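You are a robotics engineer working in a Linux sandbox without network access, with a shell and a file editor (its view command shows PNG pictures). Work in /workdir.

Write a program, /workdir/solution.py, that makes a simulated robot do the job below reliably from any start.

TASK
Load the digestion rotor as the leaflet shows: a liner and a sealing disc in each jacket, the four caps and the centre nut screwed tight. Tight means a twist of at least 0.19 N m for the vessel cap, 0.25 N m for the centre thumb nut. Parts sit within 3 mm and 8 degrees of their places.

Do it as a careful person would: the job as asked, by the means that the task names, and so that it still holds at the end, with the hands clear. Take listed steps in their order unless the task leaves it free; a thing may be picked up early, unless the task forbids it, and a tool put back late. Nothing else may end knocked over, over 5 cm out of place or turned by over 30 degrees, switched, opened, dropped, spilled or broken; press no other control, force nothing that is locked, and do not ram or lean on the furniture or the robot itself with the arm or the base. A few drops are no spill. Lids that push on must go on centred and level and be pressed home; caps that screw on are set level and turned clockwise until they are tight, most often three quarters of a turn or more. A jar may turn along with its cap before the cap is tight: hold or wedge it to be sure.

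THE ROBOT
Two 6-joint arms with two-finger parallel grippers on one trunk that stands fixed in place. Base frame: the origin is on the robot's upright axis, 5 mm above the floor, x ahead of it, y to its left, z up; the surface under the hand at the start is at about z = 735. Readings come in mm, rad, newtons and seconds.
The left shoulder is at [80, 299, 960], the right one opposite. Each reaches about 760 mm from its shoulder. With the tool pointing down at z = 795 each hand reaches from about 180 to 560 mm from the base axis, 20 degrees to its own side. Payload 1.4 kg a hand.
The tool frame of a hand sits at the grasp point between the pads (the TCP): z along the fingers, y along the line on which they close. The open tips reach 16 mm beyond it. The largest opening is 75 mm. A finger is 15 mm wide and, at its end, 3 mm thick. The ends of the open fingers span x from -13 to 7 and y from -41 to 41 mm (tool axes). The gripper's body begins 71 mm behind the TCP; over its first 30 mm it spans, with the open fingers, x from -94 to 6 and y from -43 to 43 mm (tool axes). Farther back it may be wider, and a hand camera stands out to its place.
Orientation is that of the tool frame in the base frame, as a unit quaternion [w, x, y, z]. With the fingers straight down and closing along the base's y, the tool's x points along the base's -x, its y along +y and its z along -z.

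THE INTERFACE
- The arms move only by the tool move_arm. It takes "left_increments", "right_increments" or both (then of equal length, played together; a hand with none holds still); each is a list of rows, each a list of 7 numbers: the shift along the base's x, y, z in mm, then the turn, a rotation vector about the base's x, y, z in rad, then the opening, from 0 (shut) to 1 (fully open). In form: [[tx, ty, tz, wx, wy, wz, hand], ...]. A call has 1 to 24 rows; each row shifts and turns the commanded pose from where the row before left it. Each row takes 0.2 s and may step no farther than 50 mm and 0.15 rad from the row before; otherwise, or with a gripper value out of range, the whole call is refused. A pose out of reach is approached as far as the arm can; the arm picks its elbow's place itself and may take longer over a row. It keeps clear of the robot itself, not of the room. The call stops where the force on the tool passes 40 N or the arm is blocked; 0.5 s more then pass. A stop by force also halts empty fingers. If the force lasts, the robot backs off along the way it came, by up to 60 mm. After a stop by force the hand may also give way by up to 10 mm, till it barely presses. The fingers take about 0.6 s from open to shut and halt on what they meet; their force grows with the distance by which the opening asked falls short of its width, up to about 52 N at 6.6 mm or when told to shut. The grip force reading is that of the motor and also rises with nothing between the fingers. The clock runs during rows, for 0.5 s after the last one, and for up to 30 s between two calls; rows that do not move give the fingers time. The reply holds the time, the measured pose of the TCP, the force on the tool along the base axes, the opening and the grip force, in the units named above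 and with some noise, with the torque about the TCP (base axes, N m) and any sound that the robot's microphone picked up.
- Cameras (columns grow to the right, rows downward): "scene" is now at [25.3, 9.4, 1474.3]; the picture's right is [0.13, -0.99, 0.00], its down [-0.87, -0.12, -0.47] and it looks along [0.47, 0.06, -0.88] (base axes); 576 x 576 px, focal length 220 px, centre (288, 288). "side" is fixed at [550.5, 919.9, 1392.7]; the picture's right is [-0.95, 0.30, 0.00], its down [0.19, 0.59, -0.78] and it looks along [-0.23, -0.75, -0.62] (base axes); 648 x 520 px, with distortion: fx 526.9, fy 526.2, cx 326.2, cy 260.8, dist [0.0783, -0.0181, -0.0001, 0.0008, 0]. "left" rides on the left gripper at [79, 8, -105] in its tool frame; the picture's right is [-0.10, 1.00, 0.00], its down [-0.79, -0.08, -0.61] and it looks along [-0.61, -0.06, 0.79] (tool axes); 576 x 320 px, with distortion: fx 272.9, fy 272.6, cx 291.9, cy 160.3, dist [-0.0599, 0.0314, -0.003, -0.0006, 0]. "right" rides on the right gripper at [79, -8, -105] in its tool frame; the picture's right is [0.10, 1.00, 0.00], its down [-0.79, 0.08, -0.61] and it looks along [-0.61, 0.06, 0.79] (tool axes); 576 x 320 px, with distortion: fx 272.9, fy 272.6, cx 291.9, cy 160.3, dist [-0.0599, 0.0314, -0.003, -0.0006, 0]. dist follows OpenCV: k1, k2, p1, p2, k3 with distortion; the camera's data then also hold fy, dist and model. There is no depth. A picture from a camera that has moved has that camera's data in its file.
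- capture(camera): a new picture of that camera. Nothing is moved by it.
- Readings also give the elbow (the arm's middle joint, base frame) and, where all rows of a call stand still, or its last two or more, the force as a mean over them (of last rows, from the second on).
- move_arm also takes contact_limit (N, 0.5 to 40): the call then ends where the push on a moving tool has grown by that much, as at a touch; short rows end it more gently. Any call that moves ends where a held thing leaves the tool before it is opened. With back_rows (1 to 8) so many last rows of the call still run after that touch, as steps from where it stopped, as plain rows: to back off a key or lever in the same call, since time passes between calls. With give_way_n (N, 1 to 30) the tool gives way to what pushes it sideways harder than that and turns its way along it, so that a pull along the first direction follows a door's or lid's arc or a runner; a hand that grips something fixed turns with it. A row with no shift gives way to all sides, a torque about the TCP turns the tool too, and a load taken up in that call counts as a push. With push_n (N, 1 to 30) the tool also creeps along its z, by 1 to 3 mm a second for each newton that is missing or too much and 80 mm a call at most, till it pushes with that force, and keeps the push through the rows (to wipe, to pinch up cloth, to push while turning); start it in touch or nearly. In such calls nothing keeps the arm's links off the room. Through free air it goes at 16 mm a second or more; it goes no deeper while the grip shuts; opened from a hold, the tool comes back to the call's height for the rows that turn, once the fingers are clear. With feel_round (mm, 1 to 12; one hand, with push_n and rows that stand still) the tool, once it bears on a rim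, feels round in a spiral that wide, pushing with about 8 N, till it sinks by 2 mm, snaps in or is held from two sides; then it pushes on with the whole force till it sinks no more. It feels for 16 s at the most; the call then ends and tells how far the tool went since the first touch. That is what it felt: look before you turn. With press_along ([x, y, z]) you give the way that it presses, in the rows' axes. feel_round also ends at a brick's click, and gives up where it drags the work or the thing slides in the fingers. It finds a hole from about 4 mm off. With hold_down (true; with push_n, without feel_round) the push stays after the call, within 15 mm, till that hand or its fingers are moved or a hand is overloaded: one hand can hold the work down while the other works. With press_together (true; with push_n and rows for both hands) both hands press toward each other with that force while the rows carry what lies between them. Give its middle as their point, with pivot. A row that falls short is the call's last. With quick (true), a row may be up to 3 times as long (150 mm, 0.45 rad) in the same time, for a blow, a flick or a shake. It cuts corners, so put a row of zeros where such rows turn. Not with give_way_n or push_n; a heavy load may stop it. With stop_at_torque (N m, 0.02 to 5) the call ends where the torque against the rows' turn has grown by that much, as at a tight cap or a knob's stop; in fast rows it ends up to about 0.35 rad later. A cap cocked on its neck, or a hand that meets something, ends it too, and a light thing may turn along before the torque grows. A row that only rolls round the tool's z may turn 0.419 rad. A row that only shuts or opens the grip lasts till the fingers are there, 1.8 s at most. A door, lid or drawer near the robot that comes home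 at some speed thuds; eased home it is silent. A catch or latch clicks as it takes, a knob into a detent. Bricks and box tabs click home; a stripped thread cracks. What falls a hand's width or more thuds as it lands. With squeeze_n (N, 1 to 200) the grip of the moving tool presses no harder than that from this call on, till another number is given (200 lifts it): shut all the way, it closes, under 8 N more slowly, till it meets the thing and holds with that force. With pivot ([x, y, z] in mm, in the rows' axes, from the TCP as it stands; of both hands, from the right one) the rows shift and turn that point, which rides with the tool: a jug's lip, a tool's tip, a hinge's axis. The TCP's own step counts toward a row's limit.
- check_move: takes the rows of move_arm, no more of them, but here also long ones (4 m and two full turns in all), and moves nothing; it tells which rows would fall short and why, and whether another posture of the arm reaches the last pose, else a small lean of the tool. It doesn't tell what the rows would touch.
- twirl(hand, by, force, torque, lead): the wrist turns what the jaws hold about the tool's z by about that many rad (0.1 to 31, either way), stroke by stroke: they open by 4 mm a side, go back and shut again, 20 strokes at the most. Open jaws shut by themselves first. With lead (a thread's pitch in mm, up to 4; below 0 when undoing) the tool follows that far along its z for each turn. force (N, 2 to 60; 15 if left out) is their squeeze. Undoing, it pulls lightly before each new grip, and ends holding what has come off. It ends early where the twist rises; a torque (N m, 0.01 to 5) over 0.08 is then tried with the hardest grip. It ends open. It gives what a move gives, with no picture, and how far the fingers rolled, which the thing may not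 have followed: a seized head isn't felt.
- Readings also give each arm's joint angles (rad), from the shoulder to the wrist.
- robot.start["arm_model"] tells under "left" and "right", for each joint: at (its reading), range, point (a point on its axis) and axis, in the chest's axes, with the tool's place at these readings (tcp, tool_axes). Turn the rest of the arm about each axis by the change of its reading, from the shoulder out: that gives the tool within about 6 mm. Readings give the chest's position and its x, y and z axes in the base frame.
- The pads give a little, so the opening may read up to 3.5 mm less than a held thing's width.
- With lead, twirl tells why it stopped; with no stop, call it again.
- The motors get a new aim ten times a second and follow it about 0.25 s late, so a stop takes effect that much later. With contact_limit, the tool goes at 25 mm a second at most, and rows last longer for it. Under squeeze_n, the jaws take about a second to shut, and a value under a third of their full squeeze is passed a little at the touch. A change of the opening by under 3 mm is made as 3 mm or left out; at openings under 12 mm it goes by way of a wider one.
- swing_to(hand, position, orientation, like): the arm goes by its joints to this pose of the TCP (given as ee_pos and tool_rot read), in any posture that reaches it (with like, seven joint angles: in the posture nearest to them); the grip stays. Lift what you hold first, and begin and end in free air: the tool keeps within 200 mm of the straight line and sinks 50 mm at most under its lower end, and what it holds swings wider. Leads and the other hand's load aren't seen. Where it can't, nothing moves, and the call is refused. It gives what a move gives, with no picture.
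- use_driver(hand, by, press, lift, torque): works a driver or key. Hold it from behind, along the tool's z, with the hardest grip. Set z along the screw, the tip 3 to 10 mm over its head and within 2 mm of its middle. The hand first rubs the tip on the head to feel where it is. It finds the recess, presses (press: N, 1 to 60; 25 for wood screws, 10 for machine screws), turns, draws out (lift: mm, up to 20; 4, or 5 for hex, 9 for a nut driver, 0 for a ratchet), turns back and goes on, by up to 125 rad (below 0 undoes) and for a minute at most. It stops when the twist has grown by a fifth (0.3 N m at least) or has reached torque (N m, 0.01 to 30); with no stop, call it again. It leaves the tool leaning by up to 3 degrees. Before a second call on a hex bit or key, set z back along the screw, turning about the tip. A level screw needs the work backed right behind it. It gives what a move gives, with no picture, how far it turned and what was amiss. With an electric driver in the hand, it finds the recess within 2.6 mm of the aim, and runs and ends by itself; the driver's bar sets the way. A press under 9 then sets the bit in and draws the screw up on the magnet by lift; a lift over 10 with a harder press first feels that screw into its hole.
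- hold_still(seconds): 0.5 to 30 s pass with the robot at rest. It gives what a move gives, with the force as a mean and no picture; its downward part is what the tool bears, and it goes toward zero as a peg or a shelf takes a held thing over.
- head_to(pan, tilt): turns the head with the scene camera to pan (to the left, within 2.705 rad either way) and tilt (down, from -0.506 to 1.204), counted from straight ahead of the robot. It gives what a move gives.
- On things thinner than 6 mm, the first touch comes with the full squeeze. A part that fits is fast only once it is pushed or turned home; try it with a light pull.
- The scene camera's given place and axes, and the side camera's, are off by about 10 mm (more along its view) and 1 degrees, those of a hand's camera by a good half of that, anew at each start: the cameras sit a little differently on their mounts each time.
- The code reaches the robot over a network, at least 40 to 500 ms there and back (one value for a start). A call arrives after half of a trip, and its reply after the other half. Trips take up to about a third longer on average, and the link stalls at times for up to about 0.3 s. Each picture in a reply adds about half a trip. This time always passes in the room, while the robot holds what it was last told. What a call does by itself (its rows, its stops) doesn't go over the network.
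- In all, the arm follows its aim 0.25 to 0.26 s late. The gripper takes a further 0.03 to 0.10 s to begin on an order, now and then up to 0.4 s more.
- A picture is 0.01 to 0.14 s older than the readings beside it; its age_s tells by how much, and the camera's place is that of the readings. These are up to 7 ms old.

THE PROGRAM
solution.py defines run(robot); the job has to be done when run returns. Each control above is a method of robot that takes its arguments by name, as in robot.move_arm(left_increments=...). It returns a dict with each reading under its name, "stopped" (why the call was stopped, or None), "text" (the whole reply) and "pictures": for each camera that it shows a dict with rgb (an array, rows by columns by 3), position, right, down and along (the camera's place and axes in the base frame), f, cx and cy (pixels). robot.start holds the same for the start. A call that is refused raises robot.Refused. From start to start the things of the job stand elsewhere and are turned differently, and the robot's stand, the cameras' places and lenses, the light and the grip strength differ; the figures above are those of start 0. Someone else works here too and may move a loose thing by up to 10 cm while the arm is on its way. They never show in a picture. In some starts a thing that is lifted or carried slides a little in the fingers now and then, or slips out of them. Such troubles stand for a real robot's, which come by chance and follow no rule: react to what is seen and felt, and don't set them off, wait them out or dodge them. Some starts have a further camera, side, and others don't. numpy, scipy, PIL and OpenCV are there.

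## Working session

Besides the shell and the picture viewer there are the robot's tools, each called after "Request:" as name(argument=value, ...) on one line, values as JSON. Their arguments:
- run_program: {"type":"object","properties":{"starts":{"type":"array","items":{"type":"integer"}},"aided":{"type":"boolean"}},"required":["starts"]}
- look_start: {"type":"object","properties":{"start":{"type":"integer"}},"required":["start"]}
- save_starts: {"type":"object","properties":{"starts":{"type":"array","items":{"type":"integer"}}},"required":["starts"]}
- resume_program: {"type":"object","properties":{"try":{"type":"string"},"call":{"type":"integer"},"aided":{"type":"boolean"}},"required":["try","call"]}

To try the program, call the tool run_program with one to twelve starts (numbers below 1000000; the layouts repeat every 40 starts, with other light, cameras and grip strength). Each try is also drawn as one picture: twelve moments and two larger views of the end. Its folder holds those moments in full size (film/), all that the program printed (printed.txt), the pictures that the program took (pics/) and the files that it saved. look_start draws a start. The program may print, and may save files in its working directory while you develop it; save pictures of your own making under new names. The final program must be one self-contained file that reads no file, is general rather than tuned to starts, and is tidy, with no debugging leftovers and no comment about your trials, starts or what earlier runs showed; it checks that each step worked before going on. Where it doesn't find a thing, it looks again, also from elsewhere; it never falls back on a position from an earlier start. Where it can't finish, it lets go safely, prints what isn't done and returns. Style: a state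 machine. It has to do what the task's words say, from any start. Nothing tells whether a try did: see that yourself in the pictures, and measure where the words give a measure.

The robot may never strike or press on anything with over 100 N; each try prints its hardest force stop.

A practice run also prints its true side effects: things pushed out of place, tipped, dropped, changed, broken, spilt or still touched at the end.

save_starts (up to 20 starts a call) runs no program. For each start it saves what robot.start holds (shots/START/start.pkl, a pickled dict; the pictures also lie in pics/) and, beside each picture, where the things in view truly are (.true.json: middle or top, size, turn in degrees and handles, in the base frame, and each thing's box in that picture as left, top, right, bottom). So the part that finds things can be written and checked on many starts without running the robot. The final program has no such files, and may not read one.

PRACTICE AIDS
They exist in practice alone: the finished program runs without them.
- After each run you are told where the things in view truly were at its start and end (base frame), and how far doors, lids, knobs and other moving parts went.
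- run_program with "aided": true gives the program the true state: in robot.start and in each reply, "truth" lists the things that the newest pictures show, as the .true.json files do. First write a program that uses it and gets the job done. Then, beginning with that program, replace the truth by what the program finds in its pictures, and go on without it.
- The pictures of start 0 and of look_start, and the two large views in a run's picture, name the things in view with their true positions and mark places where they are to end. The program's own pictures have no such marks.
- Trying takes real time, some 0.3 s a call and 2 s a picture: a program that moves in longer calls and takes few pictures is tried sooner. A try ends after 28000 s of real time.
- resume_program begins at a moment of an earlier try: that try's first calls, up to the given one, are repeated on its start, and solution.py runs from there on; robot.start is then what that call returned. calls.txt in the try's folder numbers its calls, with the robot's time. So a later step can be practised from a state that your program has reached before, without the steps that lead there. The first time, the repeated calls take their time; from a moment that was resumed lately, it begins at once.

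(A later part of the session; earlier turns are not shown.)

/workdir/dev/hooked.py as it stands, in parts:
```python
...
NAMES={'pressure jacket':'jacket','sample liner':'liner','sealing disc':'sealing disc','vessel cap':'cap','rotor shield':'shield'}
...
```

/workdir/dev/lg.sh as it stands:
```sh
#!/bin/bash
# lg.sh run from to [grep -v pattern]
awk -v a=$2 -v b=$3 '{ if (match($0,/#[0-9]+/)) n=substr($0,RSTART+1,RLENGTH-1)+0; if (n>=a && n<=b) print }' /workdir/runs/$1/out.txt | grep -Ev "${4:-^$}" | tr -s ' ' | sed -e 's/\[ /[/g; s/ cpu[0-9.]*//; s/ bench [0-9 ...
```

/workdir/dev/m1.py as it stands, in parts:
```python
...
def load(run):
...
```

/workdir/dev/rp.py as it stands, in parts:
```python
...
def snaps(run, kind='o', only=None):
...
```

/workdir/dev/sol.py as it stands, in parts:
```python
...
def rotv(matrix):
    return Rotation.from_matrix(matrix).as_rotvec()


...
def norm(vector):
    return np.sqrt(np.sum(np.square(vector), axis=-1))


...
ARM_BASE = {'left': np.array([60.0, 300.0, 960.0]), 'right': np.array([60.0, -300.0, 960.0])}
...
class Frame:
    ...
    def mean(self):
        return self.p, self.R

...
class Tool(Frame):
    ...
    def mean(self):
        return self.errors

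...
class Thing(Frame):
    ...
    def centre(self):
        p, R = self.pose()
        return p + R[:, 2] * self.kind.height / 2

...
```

View /workdir/v/a.png

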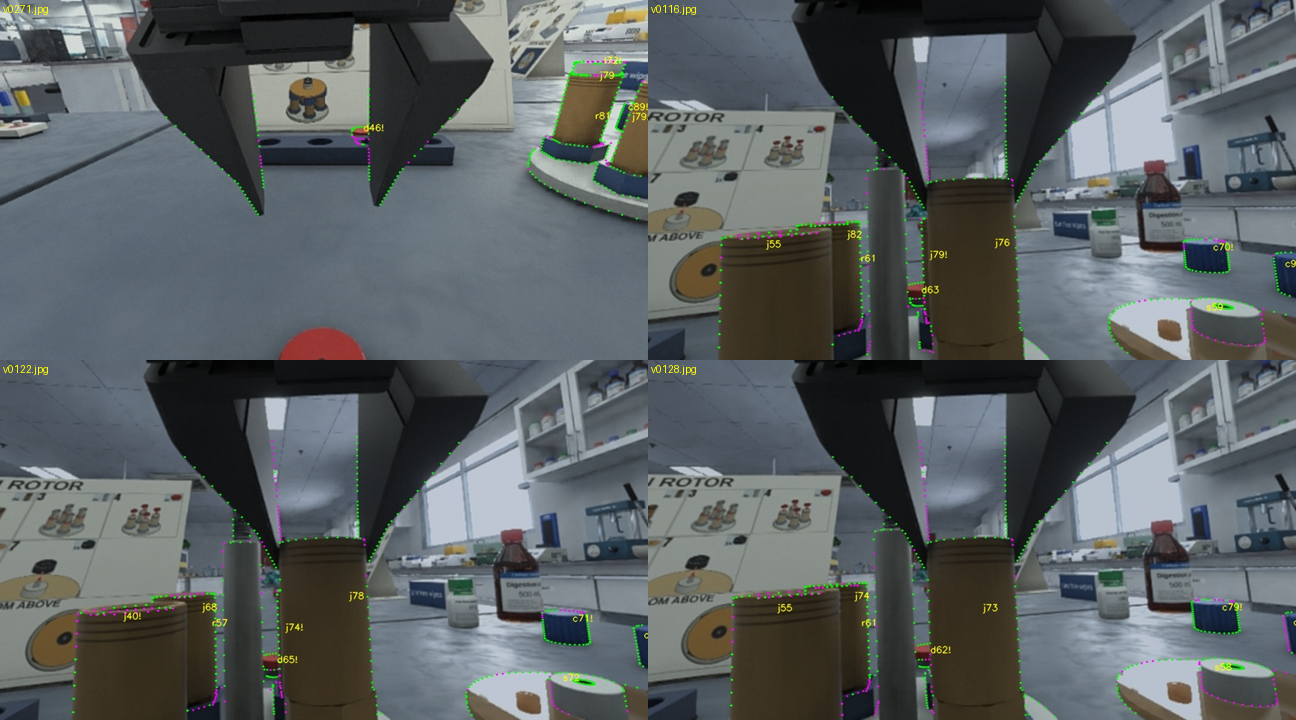

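```bash
cd /workdir; dev/lg.sh 020_start0 128 172 | grep -A1 "== .* insert" | grep move | cut -c1-110;  dev/lg.sh 020_start0 128 130 | grep look; dev/lg.sh 020_start0 736 758 "look|REL" | cut -c1-120 | tail -14; grep "^turned" runs/020_start0/out.txt | tail -22 | awk '{printf "%s/%s ", $2,$6}'; dev/lg.sh 020_start0 840 847 | grep -E "SEATED|torque" | cut -c1-140
```

```text
 #131 move l n7 t229 p [382.6 26.3 856.6] e [1.9 1.2 7.4] [2 -20 5 -4 9 -5] F [-2 2 7] Tz -0.13 gap 36.5
 #144 move l n7 t243 p [381.1 24.7 856.6] e [-0.2 1.4 7.4] [-4 -24 2 15 17 0] F [-3 2 9] Tz -0.07 gap 36.5
 #157 move l n7 t258 p [381.8 26.7 858. ] e [0.1 -1.2 7.4] [-2 -22 4 -1 -1 -9] F [-4 4 8] Tz 0.01 gap 36.5
 #164 move l n7 t267 p [381.7 25.4 856.9] e [2. 0.7 8.4] [0 -21 -5 13 11 -11] F [-4 2 6] Tz -0.04 gap 36.5
 #128 look left rotor [429.1 65.1] -1.653 r61 s57 j55 j74 j73
 #130 look left rotor [429.3 65.2] -1.650 r62 s58 j76 j81 j76 c93 d65 !j[-39. -39.]
 #751 move l n3 t1299 p [482.1 88.3 921.5] e [4.7 -1.4 17.1] [-1 8 -82 73 0 -11] F [-2 -1 -2] Tz 0.04 gap 47.9
 | stops so far: 1, the hardest at 51 N
== #751 t1299 w1763 align cap 8 [478.6 85.1 877.8] left cost 14.9 tilt 1.00 yaw -1.83 
 held [5.4 -0.1 -4.6] lean 0.6 sup 0.99
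 #753 move l n2 t1301 p [479.6 89.8 912.4] e [5.9 -1.5 12.5] [0 15 -74 59 -4 -8] F [5 0 1] Tz 0.04 gap 47.9
 | stops so far: 1, the hardest at 51 N
 #754 move l n1 t1302 p [477.5 87.3 912.3] e [4.4 -2.6 12.5] [-3 4 -55 42 -3 -3] F [13 1 -1] Tz 0.0 gap 47.9
 | stops so far: 1, the hardest at 51 N
 held [5.4 -0.1 -4.6] lean 0.4 sup 0.98
 #756 move l n1 t1304 p [478.1 88.7 914. ] e [4.2 -0.5 13.7] [1 3 -59 53 -1 -5] F [-2 -1 -3] Tz -0.01 gap 47.9
 | stops so far: 1, the hardest at 51 N
 #757 move l n1 t1305 p [479.7 88. 913.5] e [5.8 -1.1 13. ] [0 0 -52 33 -1 5] F [7 0 0] Tz -0.05 gap 47.9
 | stops so far: 1, the hardest at 51 N
 held [5.4 -0.1 -4.7] lean 0.7 sup 0.98
18.72/1 18.81/2 2.22/0 4.45/0 6.67/0 8.88/0 11.11/0 13.33/0 15.55/0 17.77/0 18.96/1 19.00/2 2.76/0 5.51/0 8.26/0 11.02/0 13.76/0 16.51/0 19.25/0 21.99/0 24.74/0 27.27/1  #841 move l n24 t1486 p [477.6 86.4 864.5] e [3.4 1.1 2.5] [91 -14 20 33 145 1697] F [-5 3 0] Tz 0.09 gap 47.2 quick=False stop_at_torque=0
 #842 move l n24 t1491 p [479.2 83.7 864. ] e [5.1 -1.5 2. ] [50 67 -128 56 62 789] F [0 1 0] Tz 0.08 gap 47.2 quick=False stop_at_torque=0.
 #843 move l n21 t1500 p [477.4 83.2 863.7] e [3.2 -2.1 1.7] [13 41 -81 37 10 208] F [-2 0 0] Tz 0.05 gap 47.0 quick=False stop_at_torque=0.
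 | stopped in row 19 (left hand): the torque grew by the amount asked; the commanded pose is now the measured one
 SEATED cap True -0.0 -0.4 -0.3 lean 1.7 sup 0.87
```

```bash
cd /workdir/dev; python - <<'E'
from rp import *
for run in ('020_start22','020_start0','020_start7','020_start11'):
    k=0
    for n,j,(name,pic,_,_,truth) in snaps(run):
        if name!='scene' or n<10: continue
        k+=1
        if k not in (1,4,12): continue
        W=j.world; d=[];pp=[]
        for t in W.parts:
            c=[u['centre']-t.centre() for u in truth if t.parent and NAMES.get(u['name'])==t.kind.name and norm(u['centre']-t.centre())<25]
            d+=c[:1]
        print(run,n,np.mean(d,0),np.std(d,0),*[(t.parent.p-ARM_BASE[t.side],rotv(t.parent.R)*1e3) for t in W.tools.values()],W.cameras['scene'].p,rotv(W.cameras['scene'].R)*1e3)
        if k==12: break
E
python - <<'E'
import pickle,numpy as np
L=pickle.load(open('/workdir/dev/lay.pkl','rb'))
print(type(L), list(L.items())[0] if isinstance(L,dict) else L[0])
E
```

```text
020_start22 16 [6.2 2.6 2.6] [3.1 1.7 0. ] (array([-3.1,  1.5, -1.5]), array([ 6.6, -6.1, -0.5])) (array([6. , 0.9, 1.2]), array([-2.8, -1. , -0.8])) [-1.4  1.4 -8.7] [-6.4 19.3  6.8]
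020_start22 74 [5.2 3.3 3.6] [3.6 1.6 0.1] (array([-3.9,  2.1, -1.2]), array([  3.7, -21.7,  -0.2])) (array([6.3, 0.6, 1. ]), array([-3. , -0.9, -0.9])) [-1.4  1.5 -7. ] [-5.7 20.3  9.5]
020_start22 213 [ 8.7  4.7 -0.8] [2.4 1.4 0.1] (array([-4.4,  2. ,  3. ]), array([  4.1, -20.9,  -0.4])) (array([ 7.4,  1. , -3.8]), array([ -1.7, -14.7,  -1.1])) [ -1.2   1.3 -12.3] [-4.7 21.  10.6]
020_start0 16 [2.6 1.5 4.5] [1.7 2.4 0.1] (array([ 4.2, -1.7, -0. ]), array([ 0.1, -0.6, -0.3])) (array([-0.2, -1.7, -0.1]), array([-1.4, -1.7, -0.1])) [ -6.3  -0.3 -25.5] [  2.7 -16.   10. ]
020_start0 82 [4.9 2.3 0.3] [1.  1.6 0.1] (array([ 5.2, -1.1, -1.2]), array([ 2.9, -7.5, -0.4])) (array([-0.5, -1.8,  0.6]), array([-1.2, -2.7, -0. ])) [ -2.5   1.1 -28.8] [  4.9 -20.    7.2]
020_start0 320 [ 5.   3.1 -1.7] [0.5 1.2 0.2] (array([ 5.9, -0.9, -0.2]), array([ 3.3, -7.7, -0.5])) (array([ 0.3, -2.3, -0.6]), array([-0.4, -5.9, -0. ])) [ -3.3   0.8 -30.9] [  5.9 -18.8   9. ]
020_start7 14 [-0.1  1.   3.2] [1.1 1.4 0. ] (array([ 6.4,  1.2, -0.8]), array([-1.3,  3. ,  1.1])) (array([ 1.1, -4.8,  0.2]), array([-5. , -3. , -1.5])) [ -1.2   7.4 -29.4] [  2.9 -12.7  -5.2]
020_start7 75 [ 2.9  0.5 -0.6] [1.7 1.2 0.1] (array([ 8.3,  1.6, -1.8]), array([  3.9, -11.7,   0.9])) (array([ 0.5, -5.4,  0.8]), array([-5.1, -3.9, -1.2])) [  1.4   9.1 -33.5] [  4.1 -16.6 -11.3]
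020_start7 158 [ 2.7  1.5 -1.6] [1.4 1.5 0.1] (array([ 8.5,  0.9, -2.1]), array([  3.4, -12.4,   0.9])) (array([ 0.2, -5.7,  1. ]), array([-4.9, -4. , -1.3])) [  2.    8.8 -34.7] [  4.4 -16.  -10.5]
020_start11 15 [-2.1  0.4  6.9] [2.6 1.2 0.1] (array([ 3.3, -3.1, -0.1]), array([ 7.9, -4.4, -0.4])) (array([-0.2,  0.9, -0.3]), array([-7.2, -3.7, -0.4])) [ 0.6  3.1 -5.1] [-4.4 -7.1 -2.6]
020_start11 95 [-0.6  0.2  3.7] [1.  1.6 0.1] (array([ 3.9, -1.3, -1.4]), array([  0.7, -17.1,  -0.8])) (array([-0.3, -0.5,  0.6]), array([ -5.1, -10.7,  -0.4])) [ 6.7  3.7 -9.6] [ -2.2 -14.4  -9.4]
020_start11 265 [-0.2  0.6  1.4] [0.6 0.8 0.2] (array([ 4.1, -0.4, -2.1]), array([  0.8, -23.6,  -0.8])) (array([-0.6, -1.5,  1.1]), array([ -3.9, -13.3,  -0.3])) [  4.8   6.  -11.8] [  1.1 -12.6 -10.3]
<class 'dict'> (0, {'z': 735.0, 'rotor': array([ 4.35526808e+02,  6.74919582e+01, -4.58242534e-12]), 'yaw': 1.4861836772779107, 'T': [{'name': 'pressure jacket', 'centre': [410.0, 337.0, 775.0], 'size': [38.0, 40.0, 80.0], 'yaw': -40.0, 'tilt': 0, 'foot_top_z': [735.0, 815.0], 'box': [285, 305, 311, 356]}, {'name': 'sample liner', 'centre': [451.0, 263.0, 771.0], 'size': [34.0, 34.0, 72.0], 'yaw': -116.0, 'tilt': 0, 'foot_top_z': [735.0, 807.0], 'box': [250, 285, 273, 328]}, {'name': 'sealing disc', 'centre': [207.0, -15.0, 744.0], 'size': [33.0, 33.0, 18.0], 'yaw': 150.0, 'tilt': 0, 'foot_top_z': [735.0, 753.0], 'box': [337, 204, 352, 216]}, {'name': 'pressure jacket', 'centre': [598.0, 395.0, 775.0], 'size': [38.0, 40.0, 80.0], 'yaw': 15.0, 'tilt': 0, 'foot_top_z': [735.0, 815.0], 'box': [160, 360, 199, 417]}, {'name': 'sample liner', 'centre': [316.0, 394.0, 771.0], 'size': [34.0, 34.0, 72.0], 'yaw': -119.0, 'tilt': 0, 'foot_top_z': [735.0, 807.0], 'box': [356, 320, 378, 367]}, {'name': 'sealing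 disc', 'centre': [370.0, 199.0, 744.0], 'size': [33.0, 33.0, 18.0], 'yaw': 57.0, 'tilt': 0, 'foot_top_z': [735.0, 753.0], 'box': [290, 277, 309, 293]}, {'name': 'pressure jacket', 'centre': [445.0, 482.0, 775.0], 'size': [38.0, 40.0, 80.0], 'yaw': 100.0, 'tilt': 0, 'foot_top_z': [735.0, 815.0], 'box': [285, 381, 315, 441]}, {'name': 'sample liner', 'centre': [371.0, 492.0, 771.0], 'size': [34.0, 34.0, 72.0], 'yaw': -125.0, 'tilt': 0, 'foot_top_z': [735.0, 807.0], 'box': [343, 378, 368, 428]}, {'name': 'sealing disc', 'centre': [605.0, 32.0, 744.0], 'size': [33.0, 33.0, 18.0], 'yaw': 71.0, 'tilt': 0, 'foot_top_z': [735.0, 753.0], 'box': [151, 248, 169, 263]}, {'name': 'pressure jacket', 'centre': [678.0, 99.0, 775.0], 'size': [38.0, 40.0, 80.0], 'yaw': -111.0, 'tilt': 0, 'foot_top_z': [735.0, 815.0], 'box': [100, 249, 134, 290]}, {'name': 'sample liner', 'centre': [255.0, 209.0, 771.0], 'size': [34.0, 34.0, 72.0], 'yaw': 98.0, 'tilt': 0, 'foot_top_z': [735.0, 807.0], 'box': [352, 245, 371, 285]}, {'name': 'sealing disc', 'centre': [298.0, 8.0, 744.0], 'size': [33.0, 33.0, 18.0], 'yaw': -138.0, 'tilt': 0, 'foot_top_z': [735.0, 753.0], 'box': [301, 216, 316, 230]}, {'name': 'rotor shield', 'centre': [426.0, -161.0, 747.0], 'size': [152.0, 152.0, 24.0], 'yaw': -88.0, 'tilt': 0, 'foot_top_z': [735.0, 759.0], 'box': [201, 178, 268, 215]}, {'name': 'vessel cap', 'centre': [255.0, -85.0, 754.0], 'size': [49.0, 49.0, 38.0], 'yaw': -103.0, 'tilt': 0, 'foot_top_z': [735.0, 773.0], 'box': [304, 182, 325, 207]}, {'name': 'vessel cap', 'centre': [465.0, -337.0, 754.0], 'size': [49.0, 49.0, 38.0], 'yaw': 78.0, 'tilt': 0, 'foot_top_z': [735.0, 773.0], 'box': [196, 146, 218, 168]}, {'name': 'vessel cap', 'centre': [584.0, -360.0, 754.0], 'size': [49.0, 49.0, 38.0], 'yaw': -101.0, 'tilt':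 0, 'foot_top_z': [735.0, 773.0], 'box': [145, 148, 168, 171]}], 'found': [('jacket', array([4.09875249e+02, 3.37032720e+02, 8.75104748e-06]), 0.9742820201984168), ('jacket', array([ 6.77260038e+02,  1.00421067e+02, -3.14732690e-03]), 0.9782608695652174), ('jacket', array([ 4.44995221e+02,  4.81937221e+02, -1.27444157e-03]), 0.9904184207099931), ('jacket', array([6.76723810e+02, 1.00688458e+02, 1.60122002e-03]), 0.9439097643623071), ('liner', array([3.16502354e+02, 3.94452144e+02, 3.97486545e-03]), 1.0), ('liner', array([ 3.70794201e+02,  4.92048469e+02, -5.29698831e-03]), 1.0), ('liner', array([ 4.51210598e+02,  2.62917549e+02, -1.29115323e-02]), 0.9537556476585457), ('liner', array([2.55726455e+02, 2.09069691e+02, 1.98097894e-04]), 1.0), ('sealing disc', array([ 3.69366249e+02,  1.99138000e+02, -7.18961552e-02]), 1.0), ('sealing disc', array([2.98114012e+02, 8.40442978e+00, 2.29708208e-02]), 0.9601893212091271), ('sealing disc', array([ 2.06727163e+02, -1.59566342e+01,  1.28205418e-04]), 1.0), ('cap', array([ 2.55034223e+02, -8.61335562e+01, -3.12082922e-03]), 0.9999250749473263), ('cap', array([ 4.66878205e+02, -3.39057665e+02, -1.28159766e-03]), 1.0), ('shield', array([ 4.26276967e+02, -1.61043451e+02,  2.05862858e-03]), 0.9581141711640468), ('centre nut', array([ 3.59602563e+02, -2.92719915e+02, -1.81297359e-02]), 0.8624541622281412)]})
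```

```bash
cd /workdir && wc -l src/*.py && cat build.sh && cat src/10_geometry.py src/20_belief.py
```

```text
  200 src/10_geometry.py
  130 src/20_belief.py
  136 src/30_things.py
  279 src/40_view.py
  328 src/50_world.py
  281 src/60_plan.py
  132 src/70_arm.py
  466 src/80_job.py
 1952 total
#!/bin/bash
# ./build.sh [UNTIL expr] [RESUME tuple]
cd /workdir
cat src/*.py > dev/sol.py
( echo "import os; os.environ['OMP_NUM_THREADS']='1'; os.environ['OPENBLAS_NUM_THREADS']='1'"; cat dev/sol.py dev/dbg.py; echo "UNTIL='''${1:-False}'''"; echo "RESUME=${2:-None}"; echo "SNAP=True"; cat dev/hook.py ) > solution.py
cp solution.py dev/hooked.py
"""Load a digestion rotor: jackets, liners, sealing discs, caps, shield and centre nut.

Lengths are in mm and angles in rad. One Kalman filter holds the places of all things together
with the errors of both arms and all cameras; it is fed with the outlines seen in each picture.
A state machine (class Job) surveys the bench, then fetches, seats and checks one part at a time.
"""
import math
from collections import Counter, namedtuple

import cv2
import numpy as np
from scipy import ndimage
from scipy.spatial.transform import Rotation

PI = math.pi
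EYE = np.eye(3)
SIDES = ('left', 'right')


# ---------------------------------------------------------------- geometry

def rotm(vector):
    return cv2.Rodrigues(np.asarray(vector, float))[0]


def rotv(matrix):
    return Rotation.from_matrix(matrix).as_rotvec()


def rx(angle):
    c, s = math.cos(angle), math.sin(angle)
    return np.array([[1, 0, 0], [0, c, -s], [0, s, c]])


def ry(angle):
    c, s = math.cos(angle), math.sin(angle)
    return np.array([[c, 0, s], [0, 1, 0], [-s, 0, c]])


def rz(angle):
    c, s = math.cos(angle), math.sin(angle)
    return np.array([[c, -s, 0], [s, c, 0], [0, 0, 1]])


def up(height):
    return np.array([0.0, 0.0, height])


def norm(vector):
    return np.sqrt(np.sum(np.square(vector), axis=-1))


def unit(vector):
    return vector / (norm(vector)[..., None] + 1e-12)


def apart(a, b):
    """Level distance between two points."""
    return math.hypot(a[0] - b[0], a[1] - b[1])


def bearing(vector):
    return math.atan2(vector[1], vector[0])


def wrap(angle, period=2 * PI):
    return (angle + period / 2) % period - period / 2


def lean(R):
    """Angle between a frame's z axis and the vertical."""
    return math.acos(max(-1.0, min(1.0, R[2, 2])))


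def circle(radius, z, count):
    angles = np.arange(count) * 2 * PI / count
    return np.c_[radius * np.cos(angles), radius * np.sin(angles), np.full(count, float(z))]


def grid(*axes):
    return np.stack(np.meshgrid(*axes, indexing='ij'), -1).reshape(-1, len(axes)).astype(float)


def box_points(low, high, step):
    points = grid(*[np.linspace(a, b, math.ceil((b - a) / step) + 1) for a, b in zip(low, high)])
    return points[((points == low) | (points == high)).any(1)]


# ---------------------------------------------------------------- the robot's build

DOWN = np.diag([-1.0, 1.0, -1.0])
ARM_BASE = {'left': np.array([60.0, 300.0, 960.0]), 'right': np.array([60.0, -300.0, 960.0])}
UPPER_ARM, FOREARM, FOREARM_BEND, WRIST_LINK = 264.0, math.hypot(245, 60), math.atan2(60, 245), 74.0
WRIST_TO_TCP = np.array([44.0, 0.0, 166.3])
JOINT_LOW = np.array([-2.58, -1.535, 0.40, -1.535, -1.535, -2.059])
JOINT_HIGH = np.array([2.58, 2.059, 3.054, 1.535, 1.535, 2.059])
FULL_GAP = 75.0
GRIP_POINT = np.array([1.5, 0.0, 10.5])
CHEST_PLATE = (np.array([-150.0, -445.0, 795.0]), np.array([163.0, 445.0, 895.0]))


def tool_axes(yaw, tilt):
    """Fingers down, closing level and across the yaw, and pointing forward by the tilt."""
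    return rz(yaw) @ ry(-tilt) @ DOWN


def tool_yaw(R):
    return math.atan2(-R[0, 1], R[1, 1])


def link_ends(q):
    """Shoulder, elbow and the two wrist joints, from the arm's base."""
    swing, shoulder, elbow, wrist = q[:4]
    c, s, r, h = math.cos(swing), math.sin(swing), 20.0, 0.0
    points = [(r * c, r * s, h)]
    for length, angle in ((UPPER_ARM, shoulder), (FOREARM, shoulder + elbow - FOREARM_BEND),
                          (WRIST_LINK, shoulder + elbow + wrist)):
        r, h = r + length * math.sin(angle), h + length * math.cos(angle)
        points.append((r * c, r * s, h))
    return np.array(points)


def forward(q):
    """Pose of the TCP from the arm's base."""
    R = rz(q[0]) @ ry(q[1] + q[2] + q[3] - PI) @ rx(q[4]) @ rz(q[5]) @ DOWN
    return link_ends(q)[3] + R @ WRIST_TO_TCP, R


def inverse(p, R):
    """Joint angles for a pose of the TCP from the arm's base, or None beyond the reach."""
    wrist = p - R @ WRIST_TO_TCP
    swing = bearing(wrist)
    M = rz(-swing) @ R @ DOWN
    pitch = math.atan2(M[0, 2], M[2, 2])
    r = math.hypot(wrist[0], wrist[1]) - 20 + WRIST_LINK * math.sin(pitch)
    h = wrist[2] + WRIST_LINK * math.cos(pitch)
    cosine = (r * r + h * h - UPPER_ARM ** 2 - FOREARM ** 2) / (2 * UPPER_ARM * FOREARM)
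    if abs(cosine) > 1:
        return None
    bend = math.acos(cosine)
    shoulder = math.atan2(r, h) - math.atan2(FOREARM * math.sin(bend), UPPER_ARM + FOREARM * cosine)
    elbow = bend + FOREARM_BEND
    return np.array([swing, shoulder, elbow, pitch + PI - shoulder - elbow,
                     -math.asin(max(-1.0, min(1.0, M[1, 2]))), math.atan2(M[1, 0], M[1, 1])])


def jacobian(q):
    """Shift and turn of the TCP for a turn of each joint."""
    p, R = forward(q)
    columns = []
    for step in 1e-5 * np.eye(6):
        p1, R1 = forward(q + step)
        turn = R1 @ R.T
        columns.append(np.r_[p1 - p, turn[2, 1], turn[0, 2], turn[1, 0]] / 1e-5)
    return np.array(columns).T


def joint_margin(q):
    return -1.0 if q is None else float(min((q - JOINT_LOW).min(), (JOINT_HIGH - q).min()))


def gravity_load(q):
    """Each joint's load from the arm's weight, scaled by how far that joint gives."""
    pitch = q[1] + q[2] + q[3] - PI
    wrist = -(99 + 60 * math.cos(q[4])) * math.sin(pitch)
    elbow = wrist + 2.4 * FOREARM * math.sin(q[1] + q[2] - FOREARM_BEND)
    shoulder = elbow + 3.6 * UPPER_ARM * math.sin(q[1])
    return np.array([0, shoulder, elbow, 4 * wrist, -240 * math.sin(q[4]) * math.cos(pitch), 0]) * 9.81e-3


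def finger_points():
    points = []
    for z in np.r_[np.linspace(16, -55, 14), -62, -70]:
        rise = min(1.0, (16 - z) / 71)
        front, thick = -4 - 90 * rise, 3 + 22 * rise
        for x in np.linspace(front, 7, int((7 - front) / 6) + 2):
            points += [(x, 2 * rise, z), (x, thick, z)]
        for y in np.arange(2 * rise + 5, thick - 1, 5):
            points += [(front, y, z), (7, y, z)]
    return np.array(points)


FINGER = finger_points()
GRIPPER_BODY = np.vstack([box_points((-94, -43, -85), (6, 43, -66), 9),
                          box_points((-88, -30, -200), (-14, 30, -85), 15),
                          box_points((-14, -12, -116), (75, 12, -107), 12),
                          box_points((72, -22, -132), (103, 22, -100), 12),
                          box_points((-80, -95, -200), (-8, 95, -136), 24)])
FINGER_BACK = np.array([(7, 0, 17), (7, 3, 17), (7, 7, -12), (7, 24, -52), (7, 24, -75), (7, 0, -75)], float)
FINGER_INSIDE = np.array([(7, 0, 17), (-6, 0, 17), (-19, 0, 0), (-45, 0, -36), (-90, 0, -60), (7, 0, -75)], float)
FINGER_OUTLINES = (((7, 2.3, 12), (7, 6.6, -12), 1), ((7, 7.4, -14), (7, 21.4, -48), 1),
                   ((-8.2, 0, 12), (-18, 0, 0), -1), ((-20.8, 0, -4), (-33.5, 0, -24), -1))


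def hand_points(gap):
    """Points on the surface of the gripper, in the tool frame."""
    finger = FINGER + [0, gap / 2, 0]
    return np.vstack([finger, finger * [1, -1, 1], GRIPPER_BODY])


# ---------------------------------------------------------------- what is believed

class Belief:
    """The joint covariance of all uncertain frames; each frame keeps its own mean."""

    def __init__(self):
        self.cov = np.zeros((0, 0))
        self.members = []

    def enrol(self, member, sigma):
        first = len(self.cov)
        self.cov = np.pad(self.cov, (0, len(sigma)))
        self.cov[first:, first:] = np.diag(np.square(sigma))
        self.members.append(member)
        return slice(first, first + len(sigma))

    def means(self):
        return [member.mean() for member in self.members]

    def set_means(self, means, change):
        for member, mean in zip(self.members, means):
            member.set_mean(mean, change[member.slot])


class Frame:
    """An uncertain rigid pose within a parent frame."""

    def __init__(self, belief, parent, p, R, sigma):
        self.belief, self.parent, self.p, self.R = belief, parent, np.array(p, float), R
        self.slot = belief.enrol(self, sigma)

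    def parent_pose(self):
        return self.parent.pose() if self.parent else (np.zeros(3), EYE)

    def pose(self):
        p, R = self.parent_pose()
        return p + R @ self.p, R @ self.R

    def mean(self):
        return self.p, self.R

    def set_mean(self, mean, change):
        self.p, self.R = mean[0] + change[:3], rotm(change[3:]) @ mean[1]

    def own_motions(self):
        return np.eye(6)

    def motions(self):
        """How the frame shifts at the world's origin and turns with each number of the belief."""
        total = self.parent.motions() if self.parent else np.zeros((6, len(self.belief.cov)))
        axes, own = self.parent_pose()[1], self.own_motions()
        turn = axes @ own[3:]
        total[:, self.slot] = np.vstack([axes @ own[:3] + np.cross(self.pose()[0], turn.T).T, turn])
        return total

    def loosen(self, sigma, pivot=None):
        """Allow for a shift, and a turn about the pivot, both in the parent's axes."""
        spread = np.diag(np.array(sigma, float))
        if pivot is not None:
            spread[:3, 3:] = np.cross(spread[3:, 3:].T, self.p - pivot).T
        self.belief.cov[self.slot, self.slot] += spread @ spread.T

    def put(self, parent, p, R, sigma, pivot=None):
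        """Start afresh from a pose within a parent."""
        self.parent, self.p, self.R = parent, np.array(p, float), R
        self.belief.cov[self.slot, :] = 0
        self.belief.cov[:, self.slot] = 0
        self.loosen(sigma, pivot)

    def pose_in(self, other):
        (p, R), (origin, axes) = self.pose(), other.pose()
        return (p - origin) @ axes, axes.T @ R


class Tool(Frame):
    """The true TCP. Each joint is off its reading by an offset, sag, play and a local remainder."""
    SIGMA = np.array([[12, 12, 12, 50, 50, 50], [0, 1.2, 1.5, 2.5, 3, 0],
                      [1.5, .8, .8, 1, 1, 1], [1, 1, 1.2, 2.5, 2.5, 2.5]]) * 1e-3
    USUAL = np.array([[0, 0, 0, 0, 0, 0], [0, .6, .5, 2, 3.5, 0],
                      [-2.5, -1, -.5, -.5, -1, -.6], [0, 0, 0, 0, 0, 0]]) * 1e-3

    def __init__(self, belief, side, q):
        self.side, self.errors, self.q, self.play, self.gap = side, self.USUAL.copy(), q, np.zeros(6), FULL_GAP
        base = Frame(belief, None, ARM_BASE[side], EYE, [3, 3, 3, .006, .006, .003])
        super().__init__(belief, base, *forward(q), self.SIGMA.ravel())
        self.move(q, self.play)

    @staticmethod
    def causes(q, play):
        return np.array([np.ones(6), gravity_load(q), play, np.ones(6)])

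    def true_angles(self, q, play):
        return q + (self.errors * self.causes(q, play)).sum(0)

    def move(self, q, play):
        """Take new readings; the local remainder fades as the arm goes elsewhere."""
        kept = math.exp(-norm(q - self.q) / 1.5)
        rest = slice(self.slot.stop - 6, self.slot.stop)
        self.belief.cov[rest, :] *= kept
        self.belief.cov[:, rest] *= kept
        self.belief.cov[rest, rest] += np.diag((1 - kept ** 2) * self.SIGMA[3] ** 2)
        self.q, self.play = q, play
        self.set_mean(self.errors * [[1], [1], [1], [kept]], np.zeros(24))

    def mean(self):
        return self.errors

    def set_mean(self, mean, change):
        self.errors = mean + change.reshape(4, 6)
        self.p, self.R = forward(self.true_angles(self.q, self.play))

    def own_motions(self):
        joints = jacobian(self.true_angles(self.q, self.play))
        return np.hstack([joints * cause for cause in self.causes(self.q, self.play)])

    def pose_at(self, q):
        """Where the TCP would truly be at these readings."""
        (origin, axes), (p, R) = self.parent_pose(), forward(self.true_angles(q, np.zeros(6)))
        return origin + axes @ p, axes @ R

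    def solve(self, p, R):
        """The readings at which the TCP truly has this pose, or None."""
        origin, axes = self.parent_pose()
        angles = inverse((p - origin) @ axes, axes.T @ R)
        if angles is None:
            return None
        q = angles - self.errors[0]
        return q + angles - self.true_angles(q, np.zeros(6))
```

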